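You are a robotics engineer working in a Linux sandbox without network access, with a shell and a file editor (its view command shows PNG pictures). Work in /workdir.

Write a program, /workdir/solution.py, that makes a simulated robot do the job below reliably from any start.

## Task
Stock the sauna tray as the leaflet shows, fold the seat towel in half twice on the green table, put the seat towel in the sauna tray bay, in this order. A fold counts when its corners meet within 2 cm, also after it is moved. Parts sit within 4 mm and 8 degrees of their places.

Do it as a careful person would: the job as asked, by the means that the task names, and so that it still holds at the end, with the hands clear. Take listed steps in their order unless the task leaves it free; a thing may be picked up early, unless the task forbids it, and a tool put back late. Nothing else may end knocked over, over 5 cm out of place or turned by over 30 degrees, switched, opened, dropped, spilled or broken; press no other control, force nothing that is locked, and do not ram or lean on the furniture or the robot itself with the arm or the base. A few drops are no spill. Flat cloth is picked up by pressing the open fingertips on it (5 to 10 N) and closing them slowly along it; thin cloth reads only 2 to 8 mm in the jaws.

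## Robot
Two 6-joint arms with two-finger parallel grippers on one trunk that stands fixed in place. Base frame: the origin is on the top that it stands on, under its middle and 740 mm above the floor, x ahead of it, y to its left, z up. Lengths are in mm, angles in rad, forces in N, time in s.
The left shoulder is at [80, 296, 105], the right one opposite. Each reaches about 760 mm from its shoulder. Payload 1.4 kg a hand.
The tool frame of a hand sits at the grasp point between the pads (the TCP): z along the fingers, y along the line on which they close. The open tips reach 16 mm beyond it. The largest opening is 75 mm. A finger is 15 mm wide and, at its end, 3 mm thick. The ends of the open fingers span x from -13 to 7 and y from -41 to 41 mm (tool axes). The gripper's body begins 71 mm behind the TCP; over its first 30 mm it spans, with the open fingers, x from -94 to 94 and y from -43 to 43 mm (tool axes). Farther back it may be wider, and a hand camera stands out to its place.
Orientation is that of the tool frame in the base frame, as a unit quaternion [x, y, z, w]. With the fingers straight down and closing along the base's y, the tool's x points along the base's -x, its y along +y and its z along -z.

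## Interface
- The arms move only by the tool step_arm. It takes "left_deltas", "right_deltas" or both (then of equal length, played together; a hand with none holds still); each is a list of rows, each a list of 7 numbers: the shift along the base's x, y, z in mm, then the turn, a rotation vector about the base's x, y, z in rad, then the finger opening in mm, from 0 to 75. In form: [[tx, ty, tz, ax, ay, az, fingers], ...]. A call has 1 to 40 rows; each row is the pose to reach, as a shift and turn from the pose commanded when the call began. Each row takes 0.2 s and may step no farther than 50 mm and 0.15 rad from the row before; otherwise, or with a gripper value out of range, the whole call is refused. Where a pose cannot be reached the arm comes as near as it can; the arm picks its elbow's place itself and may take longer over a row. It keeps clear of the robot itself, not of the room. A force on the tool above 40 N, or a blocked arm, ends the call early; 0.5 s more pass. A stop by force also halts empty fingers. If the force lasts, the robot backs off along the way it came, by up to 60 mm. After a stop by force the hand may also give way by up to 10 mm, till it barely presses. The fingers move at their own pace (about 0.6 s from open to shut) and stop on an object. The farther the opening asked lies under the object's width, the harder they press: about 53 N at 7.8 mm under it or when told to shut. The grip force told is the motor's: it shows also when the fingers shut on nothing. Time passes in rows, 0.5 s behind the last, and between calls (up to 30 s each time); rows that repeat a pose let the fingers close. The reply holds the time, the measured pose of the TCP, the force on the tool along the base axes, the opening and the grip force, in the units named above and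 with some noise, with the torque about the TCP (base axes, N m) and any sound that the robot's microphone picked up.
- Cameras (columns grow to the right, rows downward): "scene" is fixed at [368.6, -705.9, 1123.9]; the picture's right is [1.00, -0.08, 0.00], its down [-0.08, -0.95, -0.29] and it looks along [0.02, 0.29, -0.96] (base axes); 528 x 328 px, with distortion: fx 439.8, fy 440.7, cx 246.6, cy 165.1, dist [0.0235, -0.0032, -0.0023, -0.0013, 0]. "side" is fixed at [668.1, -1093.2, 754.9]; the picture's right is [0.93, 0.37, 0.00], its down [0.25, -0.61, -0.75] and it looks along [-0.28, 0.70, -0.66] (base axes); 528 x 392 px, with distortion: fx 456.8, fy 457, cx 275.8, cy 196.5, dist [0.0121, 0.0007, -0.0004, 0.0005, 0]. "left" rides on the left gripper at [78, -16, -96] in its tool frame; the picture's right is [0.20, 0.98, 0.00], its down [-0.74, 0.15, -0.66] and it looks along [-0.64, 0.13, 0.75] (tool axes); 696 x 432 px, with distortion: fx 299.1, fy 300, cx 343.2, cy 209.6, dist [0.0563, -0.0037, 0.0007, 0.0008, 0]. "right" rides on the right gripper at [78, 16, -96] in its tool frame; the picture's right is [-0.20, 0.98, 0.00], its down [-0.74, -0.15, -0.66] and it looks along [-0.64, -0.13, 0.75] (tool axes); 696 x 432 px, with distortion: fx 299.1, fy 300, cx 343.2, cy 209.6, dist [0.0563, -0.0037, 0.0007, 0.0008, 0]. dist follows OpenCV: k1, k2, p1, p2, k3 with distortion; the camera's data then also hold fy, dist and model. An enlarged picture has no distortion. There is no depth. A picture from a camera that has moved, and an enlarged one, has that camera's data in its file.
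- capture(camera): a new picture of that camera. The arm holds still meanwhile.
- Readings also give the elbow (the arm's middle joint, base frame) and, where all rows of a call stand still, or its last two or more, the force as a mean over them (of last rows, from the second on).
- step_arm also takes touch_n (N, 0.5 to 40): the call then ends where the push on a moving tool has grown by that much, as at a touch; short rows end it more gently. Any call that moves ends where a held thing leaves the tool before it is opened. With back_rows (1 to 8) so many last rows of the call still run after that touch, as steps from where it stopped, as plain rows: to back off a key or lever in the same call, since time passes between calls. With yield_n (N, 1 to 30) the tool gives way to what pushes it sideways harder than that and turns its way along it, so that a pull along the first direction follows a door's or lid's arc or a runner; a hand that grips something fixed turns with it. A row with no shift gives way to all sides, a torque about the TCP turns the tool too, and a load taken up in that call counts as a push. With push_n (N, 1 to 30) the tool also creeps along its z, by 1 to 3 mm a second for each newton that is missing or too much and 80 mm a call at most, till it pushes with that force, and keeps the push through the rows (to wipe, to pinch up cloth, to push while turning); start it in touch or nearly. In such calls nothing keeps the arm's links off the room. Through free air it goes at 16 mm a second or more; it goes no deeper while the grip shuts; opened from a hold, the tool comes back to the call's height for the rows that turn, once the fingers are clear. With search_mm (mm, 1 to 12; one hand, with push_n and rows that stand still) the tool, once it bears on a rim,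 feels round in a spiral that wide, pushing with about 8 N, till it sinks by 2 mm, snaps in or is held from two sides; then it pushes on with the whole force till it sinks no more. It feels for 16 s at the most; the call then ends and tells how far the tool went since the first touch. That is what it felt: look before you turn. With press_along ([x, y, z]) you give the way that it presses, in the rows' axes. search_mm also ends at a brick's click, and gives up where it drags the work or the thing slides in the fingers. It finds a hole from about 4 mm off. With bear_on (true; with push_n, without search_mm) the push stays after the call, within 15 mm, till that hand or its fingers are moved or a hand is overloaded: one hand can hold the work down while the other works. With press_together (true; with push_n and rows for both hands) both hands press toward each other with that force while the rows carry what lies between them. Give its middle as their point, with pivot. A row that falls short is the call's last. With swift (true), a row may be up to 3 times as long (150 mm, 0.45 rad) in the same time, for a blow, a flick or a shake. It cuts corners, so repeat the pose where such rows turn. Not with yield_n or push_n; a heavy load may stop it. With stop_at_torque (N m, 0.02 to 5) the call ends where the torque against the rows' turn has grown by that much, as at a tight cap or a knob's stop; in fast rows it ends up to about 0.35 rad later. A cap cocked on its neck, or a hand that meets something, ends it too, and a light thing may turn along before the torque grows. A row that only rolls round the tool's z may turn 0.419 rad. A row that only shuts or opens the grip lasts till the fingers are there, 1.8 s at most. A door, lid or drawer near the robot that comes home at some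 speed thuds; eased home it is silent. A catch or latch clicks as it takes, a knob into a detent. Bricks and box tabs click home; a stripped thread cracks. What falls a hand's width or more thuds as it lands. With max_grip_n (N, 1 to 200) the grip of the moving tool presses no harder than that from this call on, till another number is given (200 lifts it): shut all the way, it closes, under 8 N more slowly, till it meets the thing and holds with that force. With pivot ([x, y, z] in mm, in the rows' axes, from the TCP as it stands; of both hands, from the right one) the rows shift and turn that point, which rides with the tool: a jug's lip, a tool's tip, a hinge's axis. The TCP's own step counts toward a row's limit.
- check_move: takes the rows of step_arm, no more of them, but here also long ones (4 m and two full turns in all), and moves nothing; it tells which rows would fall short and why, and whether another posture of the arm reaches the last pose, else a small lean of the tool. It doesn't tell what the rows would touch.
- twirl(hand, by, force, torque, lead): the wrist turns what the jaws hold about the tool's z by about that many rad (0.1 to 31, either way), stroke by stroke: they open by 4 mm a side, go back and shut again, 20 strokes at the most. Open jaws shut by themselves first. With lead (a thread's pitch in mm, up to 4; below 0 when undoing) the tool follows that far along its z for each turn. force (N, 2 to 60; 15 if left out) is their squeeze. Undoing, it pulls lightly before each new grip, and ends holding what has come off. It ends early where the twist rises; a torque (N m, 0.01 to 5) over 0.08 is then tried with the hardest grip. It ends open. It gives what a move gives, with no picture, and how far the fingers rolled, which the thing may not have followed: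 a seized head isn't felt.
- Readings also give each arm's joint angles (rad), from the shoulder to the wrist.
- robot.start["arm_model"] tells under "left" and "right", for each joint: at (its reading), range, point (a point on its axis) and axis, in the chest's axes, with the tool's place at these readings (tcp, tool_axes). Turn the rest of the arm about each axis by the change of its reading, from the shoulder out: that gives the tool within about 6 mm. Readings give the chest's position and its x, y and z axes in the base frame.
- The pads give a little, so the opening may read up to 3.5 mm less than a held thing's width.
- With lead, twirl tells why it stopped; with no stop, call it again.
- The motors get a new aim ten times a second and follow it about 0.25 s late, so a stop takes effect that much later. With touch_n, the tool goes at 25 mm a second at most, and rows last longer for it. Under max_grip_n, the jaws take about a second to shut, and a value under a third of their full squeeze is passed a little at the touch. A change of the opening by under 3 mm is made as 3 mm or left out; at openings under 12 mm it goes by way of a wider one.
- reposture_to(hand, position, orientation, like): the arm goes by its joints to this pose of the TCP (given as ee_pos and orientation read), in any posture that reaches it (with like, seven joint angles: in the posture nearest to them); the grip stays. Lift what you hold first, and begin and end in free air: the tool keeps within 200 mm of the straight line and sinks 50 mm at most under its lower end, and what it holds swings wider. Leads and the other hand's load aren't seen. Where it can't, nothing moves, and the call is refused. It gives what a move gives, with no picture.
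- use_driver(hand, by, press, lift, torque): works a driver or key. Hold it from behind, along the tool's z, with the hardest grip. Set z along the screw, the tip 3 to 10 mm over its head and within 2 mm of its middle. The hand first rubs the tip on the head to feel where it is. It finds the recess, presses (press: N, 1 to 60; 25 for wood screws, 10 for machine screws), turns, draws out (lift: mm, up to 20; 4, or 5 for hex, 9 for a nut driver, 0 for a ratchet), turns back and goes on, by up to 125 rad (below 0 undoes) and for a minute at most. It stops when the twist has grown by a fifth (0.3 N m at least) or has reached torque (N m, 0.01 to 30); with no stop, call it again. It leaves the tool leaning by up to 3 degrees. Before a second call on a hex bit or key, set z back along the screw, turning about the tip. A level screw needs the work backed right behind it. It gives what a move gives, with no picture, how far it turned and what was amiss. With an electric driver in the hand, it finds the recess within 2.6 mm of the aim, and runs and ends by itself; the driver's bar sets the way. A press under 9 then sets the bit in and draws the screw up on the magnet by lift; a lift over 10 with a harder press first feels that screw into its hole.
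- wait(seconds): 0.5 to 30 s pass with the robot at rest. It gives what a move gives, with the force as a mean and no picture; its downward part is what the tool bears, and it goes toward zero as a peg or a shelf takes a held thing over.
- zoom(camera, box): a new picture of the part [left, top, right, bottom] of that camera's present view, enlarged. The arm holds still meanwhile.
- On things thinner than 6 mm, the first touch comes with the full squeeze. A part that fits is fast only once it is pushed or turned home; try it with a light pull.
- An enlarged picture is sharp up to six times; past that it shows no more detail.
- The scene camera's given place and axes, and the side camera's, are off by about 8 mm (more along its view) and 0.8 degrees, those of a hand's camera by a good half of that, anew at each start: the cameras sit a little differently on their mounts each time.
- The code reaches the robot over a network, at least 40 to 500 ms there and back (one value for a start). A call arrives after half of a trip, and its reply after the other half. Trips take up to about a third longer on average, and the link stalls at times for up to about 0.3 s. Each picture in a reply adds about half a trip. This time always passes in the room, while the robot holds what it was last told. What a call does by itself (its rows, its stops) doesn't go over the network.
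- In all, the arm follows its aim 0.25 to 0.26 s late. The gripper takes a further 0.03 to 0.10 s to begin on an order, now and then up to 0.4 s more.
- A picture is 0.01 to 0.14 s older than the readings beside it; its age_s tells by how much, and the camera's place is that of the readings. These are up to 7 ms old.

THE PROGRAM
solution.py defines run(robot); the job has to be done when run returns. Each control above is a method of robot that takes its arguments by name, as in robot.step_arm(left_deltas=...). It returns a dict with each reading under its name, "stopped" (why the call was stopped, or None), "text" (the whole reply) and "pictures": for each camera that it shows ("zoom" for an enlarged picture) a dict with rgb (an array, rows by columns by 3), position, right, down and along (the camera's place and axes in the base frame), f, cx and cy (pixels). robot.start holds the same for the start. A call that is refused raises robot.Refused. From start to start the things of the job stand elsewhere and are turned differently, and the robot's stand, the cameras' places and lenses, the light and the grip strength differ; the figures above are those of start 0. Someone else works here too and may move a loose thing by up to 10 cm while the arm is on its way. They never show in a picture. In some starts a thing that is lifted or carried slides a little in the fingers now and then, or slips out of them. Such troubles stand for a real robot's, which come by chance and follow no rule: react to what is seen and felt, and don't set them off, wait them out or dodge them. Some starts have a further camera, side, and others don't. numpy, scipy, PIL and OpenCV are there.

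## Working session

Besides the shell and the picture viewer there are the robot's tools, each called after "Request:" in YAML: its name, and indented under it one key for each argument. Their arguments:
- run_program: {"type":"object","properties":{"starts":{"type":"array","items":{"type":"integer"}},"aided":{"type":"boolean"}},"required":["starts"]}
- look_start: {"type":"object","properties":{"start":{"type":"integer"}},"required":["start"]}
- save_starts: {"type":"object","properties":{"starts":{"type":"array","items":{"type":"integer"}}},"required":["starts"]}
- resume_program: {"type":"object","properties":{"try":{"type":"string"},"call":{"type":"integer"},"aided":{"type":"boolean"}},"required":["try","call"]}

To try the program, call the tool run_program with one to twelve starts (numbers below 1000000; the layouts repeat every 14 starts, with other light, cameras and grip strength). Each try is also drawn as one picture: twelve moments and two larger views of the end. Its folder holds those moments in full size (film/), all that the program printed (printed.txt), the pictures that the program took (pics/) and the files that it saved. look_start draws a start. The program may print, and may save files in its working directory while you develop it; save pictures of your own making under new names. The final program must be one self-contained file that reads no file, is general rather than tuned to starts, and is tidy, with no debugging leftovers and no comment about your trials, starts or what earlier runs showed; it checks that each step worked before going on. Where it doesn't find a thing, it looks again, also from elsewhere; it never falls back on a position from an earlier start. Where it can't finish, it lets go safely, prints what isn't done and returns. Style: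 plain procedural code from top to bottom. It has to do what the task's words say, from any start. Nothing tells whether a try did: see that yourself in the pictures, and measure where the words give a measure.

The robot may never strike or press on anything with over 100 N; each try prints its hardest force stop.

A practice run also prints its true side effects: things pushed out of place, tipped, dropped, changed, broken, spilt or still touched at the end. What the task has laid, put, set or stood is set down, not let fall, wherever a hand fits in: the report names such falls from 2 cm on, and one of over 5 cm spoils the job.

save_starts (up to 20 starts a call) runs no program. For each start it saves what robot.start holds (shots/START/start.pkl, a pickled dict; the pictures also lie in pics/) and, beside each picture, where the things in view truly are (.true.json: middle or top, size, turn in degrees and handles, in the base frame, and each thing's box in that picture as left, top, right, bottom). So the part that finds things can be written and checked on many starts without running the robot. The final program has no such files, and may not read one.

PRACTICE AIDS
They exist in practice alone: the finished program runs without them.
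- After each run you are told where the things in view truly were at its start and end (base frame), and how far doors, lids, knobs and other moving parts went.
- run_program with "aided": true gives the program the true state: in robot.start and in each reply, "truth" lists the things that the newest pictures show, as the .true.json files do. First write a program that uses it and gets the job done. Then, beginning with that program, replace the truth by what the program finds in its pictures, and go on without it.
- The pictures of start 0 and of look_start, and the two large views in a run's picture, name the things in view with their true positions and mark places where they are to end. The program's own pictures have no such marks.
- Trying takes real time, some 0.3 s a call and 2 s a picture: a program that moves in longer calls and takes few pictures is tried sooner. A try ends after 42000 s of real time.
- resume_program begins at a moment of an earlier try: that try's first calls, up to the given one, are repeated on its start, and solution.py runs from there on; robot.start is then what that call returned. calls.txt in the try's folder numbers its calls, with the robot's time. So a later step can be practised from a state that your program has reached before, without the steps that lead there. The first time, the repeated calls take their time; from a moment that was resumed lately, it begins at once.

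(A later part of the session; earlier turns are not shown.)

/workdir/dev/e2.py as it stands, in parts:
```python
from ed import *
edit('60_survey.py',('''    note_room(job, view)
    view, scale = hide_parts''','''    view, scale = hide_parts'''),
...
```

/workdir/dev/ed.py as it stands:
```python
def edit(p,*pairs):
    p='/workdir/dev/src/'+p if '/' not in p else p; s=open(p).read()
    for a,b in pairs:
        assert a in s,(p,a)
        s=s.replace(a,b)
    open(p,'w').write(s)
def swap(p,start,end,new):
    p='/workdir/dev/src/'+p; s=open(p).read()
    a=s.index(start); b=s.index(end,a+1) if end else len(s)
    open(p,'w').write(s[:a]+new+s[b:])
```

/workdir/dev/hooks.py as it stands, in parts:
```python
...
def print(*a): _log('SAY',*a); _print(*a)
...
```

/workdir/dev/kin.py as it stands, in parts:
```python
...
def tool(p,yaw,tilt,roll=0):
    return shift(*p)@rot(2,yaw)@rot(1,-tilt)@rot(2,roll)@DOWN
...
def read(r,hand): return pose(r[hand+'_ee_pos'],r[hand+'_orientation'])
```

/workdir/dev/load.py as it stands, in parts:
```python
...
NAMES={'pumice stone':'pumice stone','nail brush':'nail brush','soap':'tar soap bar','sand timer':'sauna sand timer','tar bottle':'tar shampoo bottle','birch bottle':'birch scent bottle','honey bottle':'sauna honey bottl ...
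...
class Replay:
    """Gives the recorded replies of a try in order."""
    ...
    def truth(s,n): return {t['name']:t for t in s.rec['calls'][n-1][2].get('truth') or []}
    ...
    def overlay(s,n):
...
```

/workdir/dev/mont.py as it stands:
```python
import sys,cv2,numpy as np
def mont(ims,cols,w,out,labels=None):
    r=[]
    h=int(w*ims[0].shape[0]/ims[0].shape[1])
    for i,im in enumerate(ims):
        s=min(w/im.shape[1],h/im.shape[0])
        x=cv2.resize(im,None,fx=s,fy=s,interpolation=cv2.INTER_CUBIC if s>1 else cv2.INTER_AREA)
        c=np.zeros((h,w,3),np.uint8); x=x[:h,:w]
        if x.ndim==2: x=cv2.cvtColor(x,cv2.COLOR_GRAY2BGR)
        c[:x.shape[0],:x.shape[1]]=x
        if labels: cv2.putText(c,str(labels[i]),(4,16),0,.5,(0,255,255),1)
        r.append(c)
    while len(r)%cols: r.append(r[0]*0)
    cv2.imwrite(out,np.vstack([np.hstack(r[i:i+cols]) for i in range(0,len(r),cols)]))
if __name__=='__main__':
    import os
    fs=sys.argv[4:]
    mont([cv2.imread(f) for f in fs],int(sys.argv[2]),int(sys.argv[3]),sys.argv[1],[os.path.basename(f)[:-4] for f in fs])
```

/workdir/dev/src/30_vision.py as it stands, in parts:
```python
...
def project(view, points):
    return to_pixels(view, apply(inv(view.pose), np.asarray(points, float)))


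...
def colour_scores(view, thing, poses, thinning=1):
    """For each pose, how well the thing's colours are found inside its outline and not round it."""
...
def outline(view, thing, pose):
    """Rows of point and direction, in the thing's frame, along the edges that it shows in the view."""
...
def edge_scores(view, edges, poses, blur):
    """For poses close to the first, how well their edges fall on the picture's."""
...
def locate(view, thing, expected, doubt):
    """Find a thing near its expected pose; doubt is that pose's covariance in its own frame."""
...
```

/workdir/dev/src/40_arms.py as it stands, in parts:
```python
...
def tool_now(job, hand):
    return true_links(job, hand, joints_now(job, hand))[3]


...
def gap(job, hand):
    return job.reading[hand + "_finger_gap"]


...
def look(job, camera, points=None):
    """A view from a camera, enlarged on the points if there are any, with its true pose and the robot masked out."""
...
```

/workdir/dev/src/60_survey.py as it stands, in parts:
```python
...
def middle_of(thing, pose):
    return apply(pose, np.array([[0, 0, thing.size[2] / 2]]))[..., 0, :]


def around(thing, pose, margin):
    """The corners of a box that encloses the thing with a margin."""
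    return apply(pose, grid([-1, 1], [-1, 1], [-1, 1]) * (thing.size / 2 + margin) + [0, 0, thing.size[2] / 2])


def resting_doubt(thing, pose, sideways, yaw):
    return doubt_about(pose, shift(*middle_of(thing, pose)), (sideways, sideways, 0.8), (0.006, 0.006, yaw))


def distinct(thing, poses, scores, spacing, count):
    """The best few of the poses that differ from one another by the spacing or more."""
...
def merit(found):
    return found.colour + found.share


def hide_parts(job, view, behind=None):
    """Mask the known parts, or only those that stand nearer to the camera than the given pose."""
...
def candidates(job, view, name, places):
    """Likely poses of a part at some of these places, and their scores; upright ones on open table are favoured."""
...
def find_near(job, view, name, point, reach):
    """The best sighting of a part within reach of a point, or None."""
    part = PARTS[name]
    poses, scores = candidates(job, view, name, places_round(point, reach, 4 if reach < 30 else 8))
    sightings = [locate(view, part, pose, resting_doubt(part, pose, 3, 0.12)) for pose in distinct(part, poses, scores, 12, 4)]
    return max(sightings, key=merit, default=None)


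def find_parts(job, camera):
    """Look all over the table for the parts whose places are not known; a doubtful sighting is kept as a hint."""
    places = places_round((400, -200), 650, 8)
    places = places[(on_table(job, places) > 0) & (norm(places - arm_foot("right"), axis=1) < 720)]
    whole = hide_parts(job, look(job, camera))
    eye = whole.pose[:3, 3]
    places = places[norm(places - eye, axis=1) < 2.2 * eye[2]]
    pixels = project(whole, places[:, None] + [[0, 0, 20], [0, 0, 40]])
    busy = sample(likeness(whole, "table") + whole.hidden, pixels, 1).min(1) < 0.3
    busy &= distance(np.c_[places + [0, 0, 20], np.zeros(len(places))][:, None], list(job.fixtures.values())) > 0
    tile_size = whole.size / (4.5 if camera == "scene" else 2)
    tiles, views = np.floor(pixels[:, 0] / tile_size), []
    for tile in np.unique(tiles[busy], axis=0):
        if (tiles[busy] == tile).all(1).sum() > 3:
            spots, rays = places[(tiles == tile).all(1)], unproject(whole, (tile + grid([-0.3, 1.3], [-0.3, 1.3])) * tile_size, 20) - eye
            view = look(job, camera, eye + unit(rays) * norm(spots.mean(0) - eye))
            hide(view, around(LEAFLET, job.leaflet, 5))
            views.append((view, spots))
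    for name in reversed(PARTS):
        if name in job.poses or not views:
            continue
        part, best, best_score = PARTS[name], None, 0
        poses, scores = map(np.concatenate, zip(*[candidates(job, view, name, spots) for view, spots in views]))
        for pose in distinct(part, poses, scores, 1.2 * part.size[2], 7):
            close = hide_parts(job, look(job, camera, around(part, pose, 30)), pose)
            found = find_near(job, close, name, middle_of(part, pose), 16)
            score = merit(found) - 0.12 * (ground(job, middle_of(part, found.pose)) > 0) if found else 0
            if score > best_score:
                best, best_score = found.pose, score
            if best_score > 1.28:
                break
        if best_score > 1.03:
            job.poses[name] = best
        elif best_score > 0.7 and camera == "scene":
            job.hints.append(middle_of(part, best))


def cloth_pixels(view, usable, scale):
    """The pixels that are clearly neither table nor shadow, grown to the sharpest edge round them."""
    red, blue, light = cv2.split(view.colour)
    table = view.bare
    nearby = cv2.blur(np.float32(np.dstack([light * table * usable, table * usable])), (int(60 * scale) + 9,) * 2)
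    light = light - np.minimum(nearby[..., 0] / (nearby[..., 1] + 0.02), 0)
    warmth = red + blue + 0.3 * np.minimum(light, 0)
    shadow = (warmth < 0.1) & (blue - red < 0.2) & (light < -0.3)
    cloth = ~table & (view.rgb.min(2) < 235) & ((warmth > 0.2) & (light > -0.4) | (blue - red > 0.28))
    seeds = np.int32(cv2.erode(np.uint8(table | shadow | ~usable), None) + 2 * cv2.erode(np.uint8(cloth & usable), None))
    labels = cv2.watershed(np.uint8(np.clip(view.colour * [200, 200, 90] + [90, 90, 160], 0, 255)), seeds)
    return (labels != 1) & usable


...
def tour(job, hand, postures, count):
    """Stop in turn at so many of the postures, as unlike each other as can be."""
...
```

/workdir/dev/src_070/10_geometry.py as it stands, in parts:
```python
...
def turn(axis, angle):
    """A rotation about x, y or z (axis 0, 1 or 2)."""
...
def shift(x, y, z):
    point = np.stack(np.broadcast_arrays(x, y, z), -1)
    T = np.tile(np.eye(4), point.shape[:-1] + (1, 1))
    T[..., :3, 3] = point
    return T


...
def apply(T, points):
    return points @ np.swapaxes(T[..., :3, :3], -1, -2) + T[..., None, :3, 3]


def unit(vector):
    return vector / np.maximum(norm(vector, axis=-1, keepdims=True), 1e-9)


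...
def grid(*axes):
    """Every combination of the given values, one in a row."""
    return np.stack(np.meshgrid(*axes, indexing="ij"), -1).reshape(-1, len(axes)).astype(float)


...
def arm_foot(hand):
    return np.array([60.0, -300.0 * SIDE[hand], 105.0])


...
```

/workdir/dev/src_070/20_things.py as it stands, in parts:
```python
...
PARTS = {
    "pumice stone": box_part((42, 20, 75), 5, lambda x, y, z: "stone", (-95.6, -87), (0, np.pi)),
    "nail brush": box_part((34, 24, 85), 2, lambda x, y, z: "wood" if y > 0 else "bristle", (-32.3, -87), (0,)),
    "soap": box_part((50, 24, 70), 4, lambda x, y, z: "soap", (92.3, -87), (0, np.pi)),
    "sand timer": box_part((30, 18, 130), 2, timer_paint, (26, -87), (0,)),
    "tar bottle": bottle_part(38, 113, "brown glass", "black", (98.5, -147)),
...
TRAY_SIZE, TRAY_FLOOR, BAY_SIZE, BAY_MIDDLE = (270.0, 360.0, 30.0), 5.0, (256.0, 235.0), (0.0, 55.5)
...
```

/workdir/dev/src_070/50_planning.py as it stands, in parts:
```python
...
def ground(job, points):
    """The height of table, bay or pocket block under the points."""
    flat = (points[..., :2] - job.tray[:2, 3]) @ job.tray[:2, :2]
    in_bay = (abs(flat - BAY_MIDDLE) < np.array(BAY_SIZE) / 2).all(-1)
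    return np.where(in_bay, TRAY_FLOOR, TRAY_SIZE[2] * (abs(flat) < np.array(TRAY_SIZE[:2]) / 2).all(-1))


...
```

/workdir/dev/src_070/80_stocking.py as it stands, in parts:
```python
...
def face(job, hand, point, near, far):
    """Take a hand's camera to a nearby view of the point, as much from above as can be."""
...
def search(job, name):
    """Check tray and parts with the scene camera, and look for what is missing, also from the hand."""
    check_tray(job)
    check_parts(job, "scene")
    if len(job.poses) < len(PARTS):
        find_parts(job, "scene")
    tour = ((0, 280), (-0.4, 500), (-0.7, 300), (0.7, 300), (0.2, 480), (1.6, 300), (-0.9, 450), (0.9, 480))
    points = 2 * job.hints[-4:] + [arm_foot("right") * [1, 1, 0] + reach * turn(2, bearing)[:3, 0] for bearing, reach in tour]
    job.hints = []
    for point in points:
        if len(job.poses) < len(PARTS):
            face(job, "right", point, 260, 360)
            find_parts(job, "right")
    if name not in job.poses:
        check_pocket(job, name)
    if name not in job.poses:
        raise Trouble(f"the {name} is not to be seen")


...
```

```bash
cd /workdir/dev && python - <<'EOF'
from ed import *
swap('60_survey.py','''    for name in reversed(PARTS):
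        if name in job.poses or not views:''','def cloth_pixels(','''    for name in reversed(PARTS):
        part, best, best_score = PARTS[name], None, 0
        for glimpse in [] if name in job.poses or not views else glimpses(job, views, name):
            close = hide_parts(job, look(job, camera, around(part, glimpse, 30)), glimpse)
            found = find_near(job, close, name, middle_of(part, glimpse), 16)
            if found and standing(job, part, found) > best_score:
                best, best_score = found.pose, standing(job, part, found)
            if best_score > 1.28:
                break
        if best_score > least:
            job.poses[name] = best
        elif best_score > 0.72:
            job.hints.append(middle_of(part, best))


''')
edit('60_survey.py',('''def find_parts(job, camera):
    """Look all over the table for the parts whose places are not known; a doubtful sighting is kept as a hint."""''','''def standing(job, part, found):
    """A sighting's merit; less on the block, whose pockets look like parts."""
    return merit(found) - 0.2 * (ground(job, middle_of(part, found.pose)) > TRAY_FLOOR)


def glimpses(job, views, name):
    """The few poses of a part that are most worth a closer look. Each view comes with the places that it shows."""
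    part, sightings = PARTS[name], []
    poses, scores = map(np.concatenate, zip(*[candidates(job, view, name, spots) for view, spots in views]))
    for pose in distinct(part, poses, scores, 0.7 * part.size[2], 24):
        view = min(views, key=lambda each: norm(each[1] - middle_of(part, pose), axis=1).min())[0]
        sightings.append(locate(hide_parts(job, view, pose), part, pose, resting_doubt(part, pose, 5, 0.15)))
    scores = np.array([standing(job, part, found) - 0.006 * rank for rank, found in enumerate(sightings)])
    return distinct(part, np.array([found.pose for found in sightings]), scores, 1.2 * part.size[2], min((scores > 0.55).sum(), 3))


def find_parts(job, camera, least=1.03):
    """Look all over the table for the parts whose places are not known; a sighting with less than the least merit may be kept as a hint."""'''))
swap('80_stocking.py','    tour = ((0, 280)','    if name not in job.poses:\n        check_pocket','''    tour = [(0.9, 480), (-0.9, 450), (1.6, 300), (0.2, 480), (0.7, 300), (-0.7, 300), (-0.4, 500), (0, 280)]
    for count in range(18):
        if len(job.poses) < len(PARTS) and tour:
            if not job.hints or (count > 1 and count % 2):
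                bearing, reach = tour.pop()
                job.hints.append(arm_foot("right") * [1, 1, 0] + reach * turn(2, bearing)[:3, 0])
            face(job, "right", job.hints.pop(), 240, 360)
            find_parts(job, "right", max(1.03 - 0.04 * count, 0.87))
    job.hints = []
''')
EOF
cat t100.py; python t100.py 2>&1 | tail -40
```

```text
import re,glob,sys
import numpy as np
for r in sys.argv[1:]:
  tot={'pocket':[],'relay':[]}
  for f in sorted(glob.glob('/workdir/runs/%s_start*/log.txt'%r)):
    out=[];cur=None
    for l in open(f):
        if ' PLAN ' in l: cur=['pocket' if 'pocket' in l else 'relay']; out.append(cur)
        elif ' held ' in l and cur:
            m=re.search(r'moved (\S+) (\S+) (\S+) .*err (\S+) (\S+) (\S+)',l)
            if m: cur.append(np.array([float(x) for x in m.groups()]))
    s={'pocket':[],'relay':[]}
    for c in out:
        if len(c)>=3 and abs(c[1][:3]).max()<0.1 and abs(c[2][:3]).max()<0.1: s[c[0]].append(c[2][3:]-c[1][3:]); tot[c[0]].append(c[2][3:]-c[1][3:])
    print(f.split('/')[3],' | '.join(k+' '+' '.join('%.0f'%np.linalg.norm(v) for v in s[k]) for k in s))
  print({k:(np.mean(v,0).round(1),np.std(v,0).round(1)) for k,v in tot.items()})
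```

```bash
cd /workdir/dev && cat > t108.py <<'EOF'
exec(open('/workdir/dev/load.py').read())
import re,os
S=[]
for d in sorted(glob.glob('/workdir/runs/06[356]_*/log.txt')+glob.glob('/workdir/runs/070_*/log.txt')):
    run=d.split('/')[3]; L=[l for l in open(d) if ' held ' in l or ' TAKE\n' in l]
    if not L: continue
    R=Replay(run); first=None
    ev={e[1]:e for e in R.rec['events'] if e[0]=='locate' and e[4] is None}
    for l in L:
        if ' TAKE' in l: first=None; continue
        n=int(l.split()[3]); e=ev[n]; t=R.truth(n).get(NAMES[e[2]])
        if not t or n not in R.file: continue
        job=R.job(n); tool=tool_now(job,'right'); box=[v for k,v in t.items() if 'box' in k][0]
        if isinstance(box,dict): box=list(box.values())[0]
        c=apply(inv(tool),np.array([t['centre']]))[0]; rec=dict(run=run,n=n,name=e[2],tool=tool,box=np.array(box,float),c=c,gap=gap(job,'right'),said=(inv(tool)@e[5].pose)[:3,3])
        if first is None: first=rec; rec['held']=inv(tool)@e[3]
        rec.update(held=first['held'],first=first['n'],dbox=abs(rec['box']-first['box']).max(),dc=c-first['c'],dgap=rec['gap']-first['gap'],err=c-middle_of(PARTS[e[2]],first['held']),down=-first['tool'][2,:3]); rec['said']=rec['said']-first['held'][:3,3]
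        S.append(rec)
pickle.dump(S,open('/workdir/tmp/held.pkl','wb'))
print(len(S),np.percentile([s['dbox'] for s in S if s['n']!=s['first']],[50,75,85,90,95]))
for s in S:
    if s['dbox']>5 or norm(s['said'])>0.1 or (s['n']==s['first'] and norm(s['err'])>12): print(s['run'][1:3],s['run'][-3:],s['n'],s['n']==s['first'],s['name'][:6],'dbox %.0f'%s['dbox'],'dc',s['dc'].round(),'err',s['err'].round(),'said',s['said'].round(),'dgap %.1f'%s['dgap'])
EOF
timeout 560 python t108.py
```

```text
Traceback (most recent call last):
  File "/workdir/dev/t108.py", line 13, in <module>
    job=R.job(n); tool=tool_now(job,'right'); box=[v for k,v in t.items() if 'box' in k][0]
                                                  ~~~~~~~~~~~~~~~~~~~~~~~~~~~~~~~~~~~~~~^^^
IndexError: list index out of range
```

```bash
cd /workdir/dev && python - <<'EOF'
exec(open('/workdir/dev/load.py').read())
R=Replay('070_start155'); print(R.truth(140)['nail brush']); print(R.rec['calls'][100][2]['text'][:900])
EOF
```

```text
{'name': 'nail brush', 'centre': [531.0, -479.0, 18.0], 'size': [34.0, 24.0, 85.0], 'yaw': -82.0, 'tilt': 90, 'foot_top_z': [6.0, 30.0]}
t: 131.8
left_ee_pos: [300.3, 241.8, 131.7]
left_orientation: [0.002, 1.0, -0.003, 0.002]
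left_force: [0.3, -0.2, 0.7]
left_torque: [0.01, -0.01, -0.02]
left_finger_gap: 75.0
left_grasp_force: 0.1
left_joint angles: [0.199, 0.065, 0.0, 1.731, 1.34, 1.567, 0.197]
left_elbow: [96.3, 293.0, 368.0]
right_ee_pos: [255.9, -338.8, 99.3]
right_orientation: [0.708, 0.701, -0.07, 0.058]
right_force: [-0.5, 1.0, 0.8]
right_torque: [-0.02, 0.03, -0.03]
right_finger_gap: 40.0
right_grasp_force: 0.1
right_joint angles: [-0.257, -0.264, 0.0, 2.136, 1.239, 1.751, 1.321]
right_elbow: [13.1, -287.9, 360.0]
right joints allow a turn about the tool's z of: [0.698, -3.665]
chest position: [0.1, -0.1, 104.9]
chest axes: [[1.0, 0.0, 0.0], [0.0, 1.0, 0.0], [0.0, 0.0, 1.0]]
```

```bash
cd /workdir/dev && sed -i "s/; box=\[v for k,v in t.items() if 'box' in k\]\[0\]/; box=[0]/; s/s\['dbox'\]>5 or/norm(s['dc'][[0,2]])>7.5 or/; s/'dbox %.0f'%s\['dbox'\],//" t108.py && timeout 560 python t108.py
```

```text
Traceback (most recent call last):
  File "/workdir/dev/t108.py", line 11, in <module>
    n=int(l.split()[3]); e=ev[n]; t=R.truth(n).get(NAMES[e[2]])
ValueError: invalid literal for int() with base 10: 'r'
```

```bash
cd /workdir/dev && sed -i "s/if ' held ' in l or/if '   held ' in l or/" t108.py && timeout 560 python t108.py
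```

```text
662 [0. 0. 0. 0. 0.]
65 112 183 False sand t dc [1. 0. 1.] err [-2.  3. -0.] said [0. 0. 4.] dgap 0.0
65 112 196 True sand t dc [0. 0. 0.] err [-4.  2. -2.] said [-2.  0.  3.] dgap 0.0
65 112 198 False sand t dc [ 2.  0. -0.] err [-2.  2. -2.] said [-2.  0.  3.] dgap 0.0
65 116 112 False soap dc [3. 0. 2.] err [ 7. -1. -3.] said [ 2. -0.  3.] dgap 0.0
65 116 218 False sand t dc [6. 0. 6.] err [3. 1. 3.] said [-0. -0. -0.] dgap 0.0
65 121 87 True nail b dc [0. 0. 0.] err [ 2. -3. -5.] said [3. 0. 3.] dgap 0.0
65 121 89 False nail b dc [ 1.  4. -2.] err [ 3.  1. -7.] said [ 3. -0.  3.] dgap 0.0
65 122 141 True sand t dc [0. 0. 0.] err [-4. -4. -1.] said [-2.  0.  3.] dgap 0.0
65 122 144 False sand t dc [ 6.  4. -6.] err [ 2.  1. -7.] said [-2.  0.  3.] dgap 0.0
65 123 122 False sand t dc [ 4. -0.  4.] err [ 2. -0. -0.] said [ 4. -0.  2.] dgap 0.0
65 123 162 True tar bo dc [0. 0. 0.] err [ 5.  2. -3.] said [2. 0. 3.] dgap 0.0
65 123 164 False tar bo dc [ 4. -2. -1.] err [ 9. -0. -3.] said [2. 0. 3.] dgap 0.0
65 123 182 True birch  dc [0. 0. 0.] err [-1.  1. -1.] said [-1.  0.  4.] dgap 0.0
65 123 185 False birch  dc [-3. -5. -1.] err [-4. -4. -1.] said [-1. -0.  4.] dgap 0.0
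66 132 172 True sand t dc [0. 0. 0.] err [ 4. -3.  0.] said [-0. -0.  4.] dgap 0.0
66 132 175 False sand t dc [-2.  3. -2.] err [ 2. -0. -2.] said [ 0. -0.  8.] dgap 0.0
66 133 241 True lotion dc [0. 0. 0.] err [ 2. -1.  1.] said [0. 0. 4.] dgap 0.0
66 133 243 False lotion dc [ 1. -1. -1.] err [ 2. -2.  0.] said [0. 0. 4.] dgap 0.0
66 134 165 False nail b dc [-0. -2. -2.] err [ 5. -4.  7.] said [2. 0. 4.] dgap 0.0
66 135 160 False sand t dc [-5.  4. -2.] err [-1.  3. -3.] said [-0. -0.  4.] dgap 0.0
66 135 177 False sand t dc [-4.  5.  2.] err [-4.  1. -2.] said [-5.  0.  6.] dgap 0.0
66 136 170 False soap dc [ 5. -1. 19.] err [10. -3. 15.] said [ 8.  0. 14.] dgap -0.4
66 136 236 False sand t dc [ 9. -1. -6.] err [ 3. -2. -3.] said [-0.  0.  0.] dgap 0.0
66 136 319 True honey  dc [0. 0. 0.] err [-4. -2.  0.] said [3. 0. 2.] dgap 0.0
66 136 321 False honey  dc [ 1. -4. -1.] err [-2. -6. -1.] said [3. 0. 2.] dgap 0.0
66 137 144 False sand t dc [ 7. -2.  4.] err [ 2. -1.  0.] said [-0. -0. -0.] dgap 0.0
66 137 210 True birch  dc [0. 0. 0.] err [-2.  2. -3.] said [-1.  0.  4.] dgap 0.0
66 137 277 False birch  dc [-2. -3.  3.] err [-4. -1.  3.] said [0. 0. 4.] dgap -0.3
66 137 292 False birch  dc [11.  2. -2.] err [ 5.  1. -2.] said [-0.  0.  0.] dgap 0.0
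66 137 351 False lotion dc [ 1.  1. -3.] err [ 3.  0. -3.] said [-2.  0.  3.] dgap 0.0
66 138 113 True nail b dc [0. 0. 0.] err [ 2. -1. -0.] said [0. 0. 4.] dgap 0.0
66 138 116 False nail b dc [-1.  2.  3.] err [1. 1. 3.] said [ 0. -0.  4.] dgap 0.0
66 139 178 False sand t dc [ 6.  3. -6.] err [ 5.  5. -4.] said [ 0.  0. -0.] dgap 0.0
66 140 282 True lotion dc [0. 0. 0.] err [-0.  2.  2.] said [0. 0. 4.] dgap 0.0
66 140 284 False lotion dc [ 1. -3.  0.] err [ 1. -1.  3.] said [0. 0. 4.] dgap 0.0
66 141 243 False birch  dc [-4. -0.  1.] err [-2. -1.  2.] said [-2.  0.  3.] dgap 0.0
66 142 133 False sand t dc [-2.  2.  1.] err [-1.  1.  1.] said [3. 0. 3.] dgap 0.0
66 142 229 False honey  dc [-4. -3. -1.] err [-2. -2. -1.] said [-0.  0.  4.] dgap 0.0
66 143 103 False soap dc [ 2. -3.  5.] err [ 2. -3.  4.] said [0. 0. 4.] dgap 0.0
66 143 118 False soap dc [ 6. -0.  3.] err [ 9. -5.  3.] said [13. -0. 16.] dgap 0.0
66 143 145 False soap dc [ 7. -1.  6.] err [11. -5.  5.] said [ 6. -0.  8.] dgap 0.0
66 143 213 False sand t dc [-8.  3.  1.] err [-3.  1. -2.] said [ 0.  0. -0.] dgap 0.0
66 143 247 True tar bo dc [0. 0. 0.] err [18. -4. 22.] said [16. -0. 23.] dgap 0.0
66 143 249 False tar bo dc [3. 0. 0.] err [21. -4. 22.] said [16.  0. 23.] dgap 0.0
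66 143 280 False tar bo dc [2. 1. 1.] err [21. -3. 24.] said [16.  3. 26.] dgap -0.2
66 143 302 True tar bo dc [0. 0. 0.] err [ 4. -4. -1.] said [ 2. -0.  3.] dgap 0.0
66 143 305 False tar bo dc [ 2.  0. -2.] err [ 6. -4. -2.] said [ 2. -0.  3.] dgap -0.2
70 144 88 True nail b dc [0. 0. 0.] err [ 1.  3. 17.] said [ 0. -0.  4.] dgap 0.0
70 144 90 False nail b dc [ 2. -1. -2.] err [ 3.  3. 15.] said [ 1. -0.  8.] dgap 0.0
70 144 117 False nail b dc [-3. -1. -0.] err [-1.  3. 16.] said [ 3. -2. 16.] dgap 0.0
70 144 145 False nail b dc [5. 2. 0.] err [4. 3. 2.] said [ 1. -0.  4.] dgap 0.0
70 144 202 False sand t dc [58.  4. 31.] err [55.  4. 27.] said [42.  0. 31.] dgap 0.8
70 144 237 True tar bo dc [0. 0. 0.] err [20.  3. 20.] said [16.  0. 23.] dgap 0.0
70 145 130 False sand t dc [ 5. -5.  5.] err [ 7. -2.  3.] said [-0. -0.  0.] dgap 0.0
70 145 144 False sand t dc [10.  4. -8.] err [13.  3. -4.] said [-0. -0.  0.] dgap 0.0
70 146 231 False tar bo dc [ 8. -3. -1.] err [ 7. -3. -5.] said [ 0. -0.  0.] dgap 0.0
70 146 253 False birch  dc [ 3. -0. -8.] err [ 5. -2. -5.] said [ 0. -0. -0.] dgap 0.0
70 148 372 True pumice dc [0. 0. 0.] err [-1.  0. -4.] said [-2. -0.  4.] dgap 0.0
70 148 374 False pumice dc [ 1. -1. -0.] err [ 1. -1. -4.] said [-2. -0.  4.] dgap 0.0
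70 148 745 False honey  dc [-1.  3. -3.] err [ 0.  0. -2.] said [-0.  0.  4.] dgap 0.0
70 149 163 False sand t dc [ 5. -2. -6.] err [ 4. -0. -7.] said [ 0.  0. -0.] dgap 0.0
70 149 265 True lotion dc [0. 0. 0.] err [ 1. -4. -1.] said [ 0. -0.  4.] dgap 0.0
70 149 267 False lotion dc [-1. -0.  2.] err [-1. -4.  1.] said [ 0. -0.  4.] dgap 0.0
70 150 85 True nail b dc [0. 0. 0.] err [ 8.  1. 26.] said [1. 0. 4.] dgap 0.0
70 150 88 False nail b dc [-3. -4.  1.] err [ 6. -3. 27.] said [1. 0. 4.] dgap -1.2
70 150 114 False nail b dc [17. -2. -6.] err [25. -1. 20.] said [ 9. -3. 27.] dgap -1.2
70 150 175 True soap dc [0. 0. 0.] err [31. -7. 19.] said [18.  0. 31.] dgap 0.0
70 150 208 True soap dc [0. 0. 0.] err [21. -2. 16.] said [14.  0. 24.] dgap 0.0
70 150 210 False soap dc [-2. -0. -0.] err [19. -2. 16.] said [14.  0. 24.] dgap 0.0
70 150 238 False soap dc [ 20.   2. -18.] err [41. -0. -3.] said [12. -0. 21.] dgap 0.1
70 150 264 True soap dc [0. 0. 0.] err [28. -3. -3.] said [16.  0. 28.] dgap 0.0
70 150 267 False soap dc [-7. -3.  4.] err [22. -5.  0.] said [18.  0. 31.] dgap 0.0
70 150 295 False soap dc [-3.  1. -7.] err [ 25.  -2. -10.] said [-4.  6.  2.] dgap 0.0
70 150 424 False soap dc [ 7. -6. -5.] err [ 6. -3. -5.] said [ 0.  0. -0.] dgap 0.0
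70 150 440 False soap dc [-3. -2.  4.] err [ 6. -4. -0.] said [ 2. -0.  3.] dgap 0.0
70 150 463 False sand t dc [-5. -3.  2.] err [-2. -4. -1.] said [-0.  0.  4.] dgap 0.0
70 150 492 True sand t dc [0. 0. 0.] err [ 9. -3. 15.] said [0. 0. 0.] dgap 0.0
70 151 134 False sand t dc [ 8. -2.  5.] err [5. 1. 2.] said [0. 0. 0.] dgap 0.0
70 152 111 True pumice dc [0. 0. 0.] err [-0. -1. -1.] said [-1.  0.  4.] dgap 0.0
70 152 114 False pumice dc [-3.  0.  1.] err [-3. -0. -1.] said [-1. -0.  4.] dgap 0.0
70 153 64 True pumice dc [0. 0. 0.] err [ 0. -2. 18.] said [0. 0. 0.] dgap 0.0
70 153 66 False pumice dc [-0.  2. -0.] err [-0.  0. 18.] said [1. 0. 4.] dgap 0.0
70 153 103 False nail b dc [ 3.  1. 12.] err [ 6. -1. 11.] said [ 1. -0.  4.] dgap 0.0
70 153 167 False sand t dc [-5. -2.  9.] err [ 4. -4.  2.] said [0. 0. 0.] dgap -0.4
70 153 184 False sand t dc [-5. -3. -2.] err [ 4.  1. -4.] said [2. 0. 3.] dgap 0.0
70 154 110 True soap dc [0. 0. 0.] err [-4.  2. 15.] said [-2. -0. 16.] dgap 0.0
70 154 339 True soap dc [0. 0. 0.] err [ 0. -1. -0.] said [-2.  0.  3.] dgap 0.0
70 154 342 False soap dc [ 3.  0. -1.] err [ 4. -1. -1.] said [ 1. -0.  6.] dgap 0.0
70 155 69 False pumice dc [ 5. -1.  8.] err [ 4. -3.  7.] said [2. 0. 4.] dgap -0.5
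70 155 92 False nail b dc [2. 3. 4.] err [1. 1. 4.] said [-0. -0.  4.] dgap -0.2
```

```bash
cd /workdir/dev && cat > t109.py <<'EOF'
exec(open('/workdir/dev/load.py').read())
ims=[];labs=[]
for s,n in ((144,88),(150,85),(150,492),(153,64),(153,103),(155,69),(150,114),(150,238)):
    R=Replay('070_start%d'%s); ims.append(R.overlay(n)[:330,150:560]); labs.append('%d %d'%(s,n))
mont(ims,4,440,'/workdir/tmp/m.png',labs)
EOF
python t109.py
```

```text
(no output)
```

View /workdir/tmp/m.png

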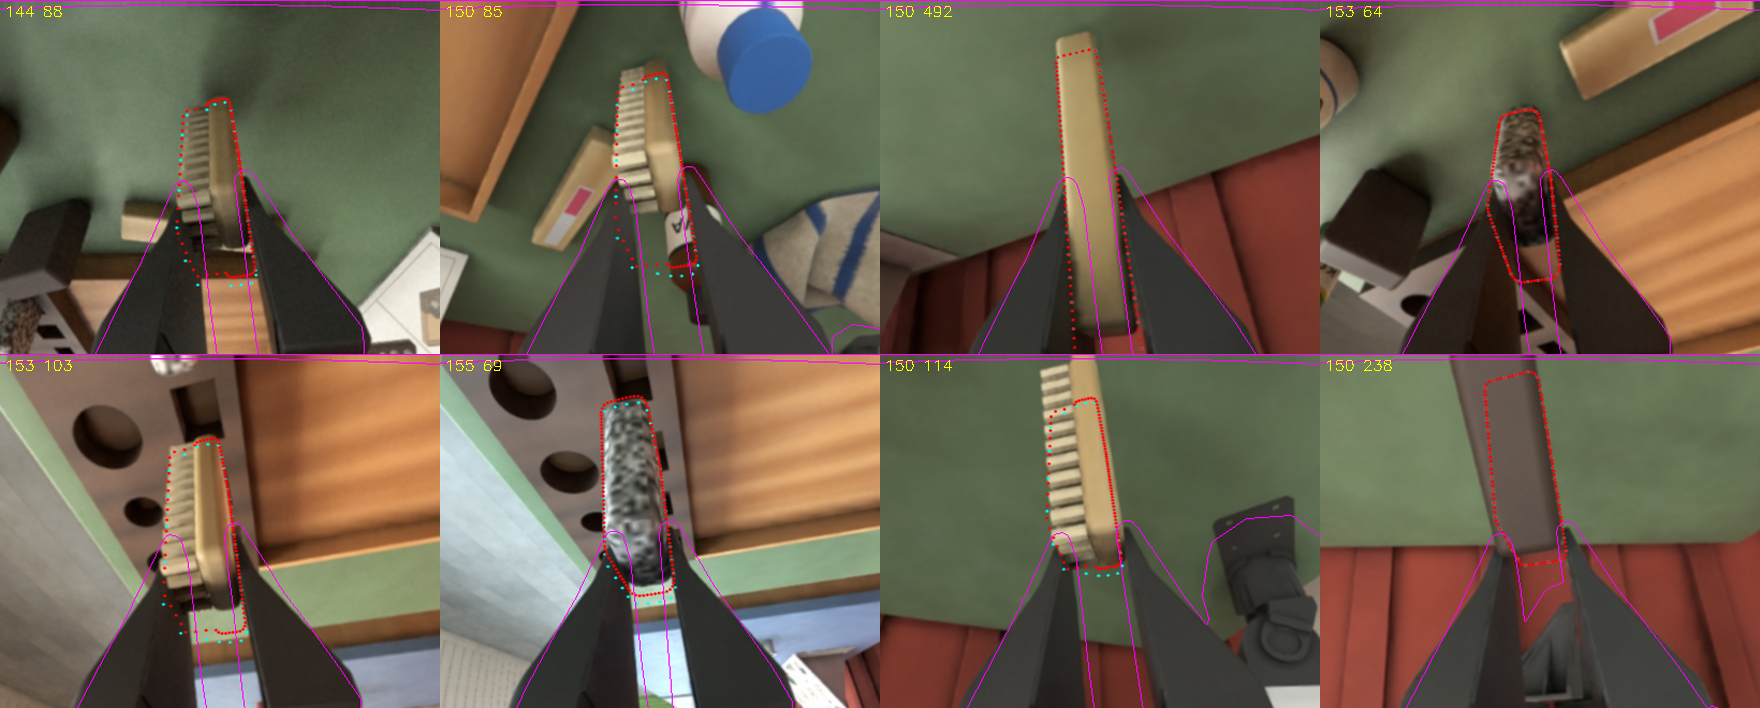

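```bash
cd /workdir/dev && cat > t110.py <<'EOF'
exec(open('/workdir/dev/load.py').read())
S=pickle.load(open('/workdir/tmp/held.pkl','rb')); last=None; out=[]
S=[s for s in S if s['run']>='066']
for s in S:
    if s['run']!=last: R=Replay(s['run']); last=s['run']
    v=R.view(s['n']); part=PARTS[s['name']]; tool=s['tool']; v.scale=v.lens[0,0]/130
    down=unit(s['down']*[1,0,1]); side=np.cross(down,[0,1,0])
    g=np.vstack([grid(np.arange(-4,4.1,1),np.arange(-4,4.1,1),[-0.03,0,0.03]),grid(np.arange(7,57,1.5),[0],np.arange(-0.35,0.36,0.025))])
    g=g[np.argsort(norm(g*[1,1,50],axis=1))]
    poses=tool@shift(*(g[:,:1]*down+g[:,1:2]*side).T)@turn(1,g[:,2])@s['held']
    rows=outline(v,part,poses[0]); ends=rows[abs(rows[:,3:]@s['held'][1,:3])>0.6]
    px=project(v,apply(poses[0],ends[:,:3])); up=px[:,1]<project(v,middle_of(part,poses[0])[None])[0,1]
    e=[edge_scores(v,ends[m],poses,1.5) if m.any() else np.zeros(len(poses)) for m in (up,~up)]
    out.append(dict(s,g=g,e=np.array(e),col=colour_scores(v,part,poses,2),all=edge_scores(v,rows,poses,1.5),mid=middle_of(part,inv(tool)@poses)-middle_of(part,s['held'])))
pickle.dump(out,open('/workdir/tmp/held2.pkl','wb'))
EOF
time timeout 570 python t110.py; cat > t111.py <<'EOF'
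import pickle,numpy as np
from numpy.linalg import norm
S=pickle.load(open('/workdir/tmp/held2.pkl','rb'))
slid=np.array([norm(s['err'][[0,2]])>11 and s['err']@s['down']>9 for s in S]); still=np.array([norm(s['err'][[0,2]])<7 for s in S]); print(slid.sum(),still.sum())
for w in [(1,1,0,0),(1,1,1,0),(1,1,2,0),(1,1,4,0),(1,2,2,0),(1,2,4,0),(0.5,1,2,1),(0,0,1,1),(1,2,4,2),(1,3,4,0)]:
    gain=[];er=[]
    for s in S:
        sc=(w[0]*s['e'][0]+w[1]*s['e'][1]+w[2]*s['col']+w[3]*s['all'])/sum(w); m=s['g'][:,0]>5
        gain.append(sc[m].max()-sc[~m].max()); er.append(norm((s['mid'][np.where(m,sc,-9).argmax()]-s['err'])[[0,2]]))
    gain=np.array(gain); print(w,'still',np.percentile(gain[still],[50,90,97,99]).round(3),'slid',np.sort(gain[slid])[:10].round(3),'err',np.percentile(np.array(er)[slid],[50,85]).round())
EOF
python t111.py
```

```text
26 478
(1, 1, 0, 0) still [-0.182 -0.01   0.03   0.097] slid [-0.051 -0.043 -0.025 -0.005 -0.002  0.059  0.062  0.067  0.073  0.076] err [ 5. 19.]
(1, 1, 1, 0) still [-0.136 -0.024  0.015  0.05 ] slid [-0.052  0.018  0.045  0.057  0.059  0.06   0.06   0.078  0.12   0.164] err [ 5. 11.]
(1, 1, 2, 0) still [-0.103 -0.016  0.026  0.056] slid [-0.05   0.038  0.043  0.051  0.052  0.053  0.089  0.093  0.125  0.165] err [ 5. 14.]
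(1, 1, 4, 0) still [-0.072 -0.004  0.038  0.079] slid [-0.04   0.031  0.043  0.046  0.059  0.064  0.087  0.1    0.12   0.123] err [ 7. 19.]
(1, 2, 2, 0) still [-0.143 -0.023  0.016  0.067] slid [-0.038 -0.001  0.022  0.049  0.057  0.069  0.07   0.071  0.124  0.158] err [ 5. 10.]
(1, 2, 4, 0) still [-0.106 -0.015  0.028  0.061] slid [-0.043  0.018  0.025  0.041  0.042  0.05   0.087  0.102  0.124  0.144] err [ 5. 14.]
(0.5, 1, 2, 1) still [-0.099 -0.016  0.024  0.055] slid [-0.04   0.029  0.067  0.068  0.071  0.08   0.093  0.108  0.111  0.139] err [ 5. 14.]
(0, 0, 1, 1) still [-0.033  0.03   0.064  0.088] slid [-0.013  0.014  0.051  0.085  0.088  0.1    0.106  0.135  0.144  0.15 ] err [11. 23.]
(1, 2, 4, 2) still [-0.099 -0.016  0.024  0.055] slid [-0.04   0.029  0.067  0.068  0.071  0.08   0.093  0.108  0.111  0.139] err [ 5. 14.]
(1, 3, 4, 0) still [-0.125 -0.02   0.027  0.077] slid [-0.037  0.001  0.009  0.042  0.045  0.053  0.089  0.107  0.108  0.12 ] err [ 5. 14.]
real	2m11.264s
user	2m4.403s
sys	0m6.290s
```

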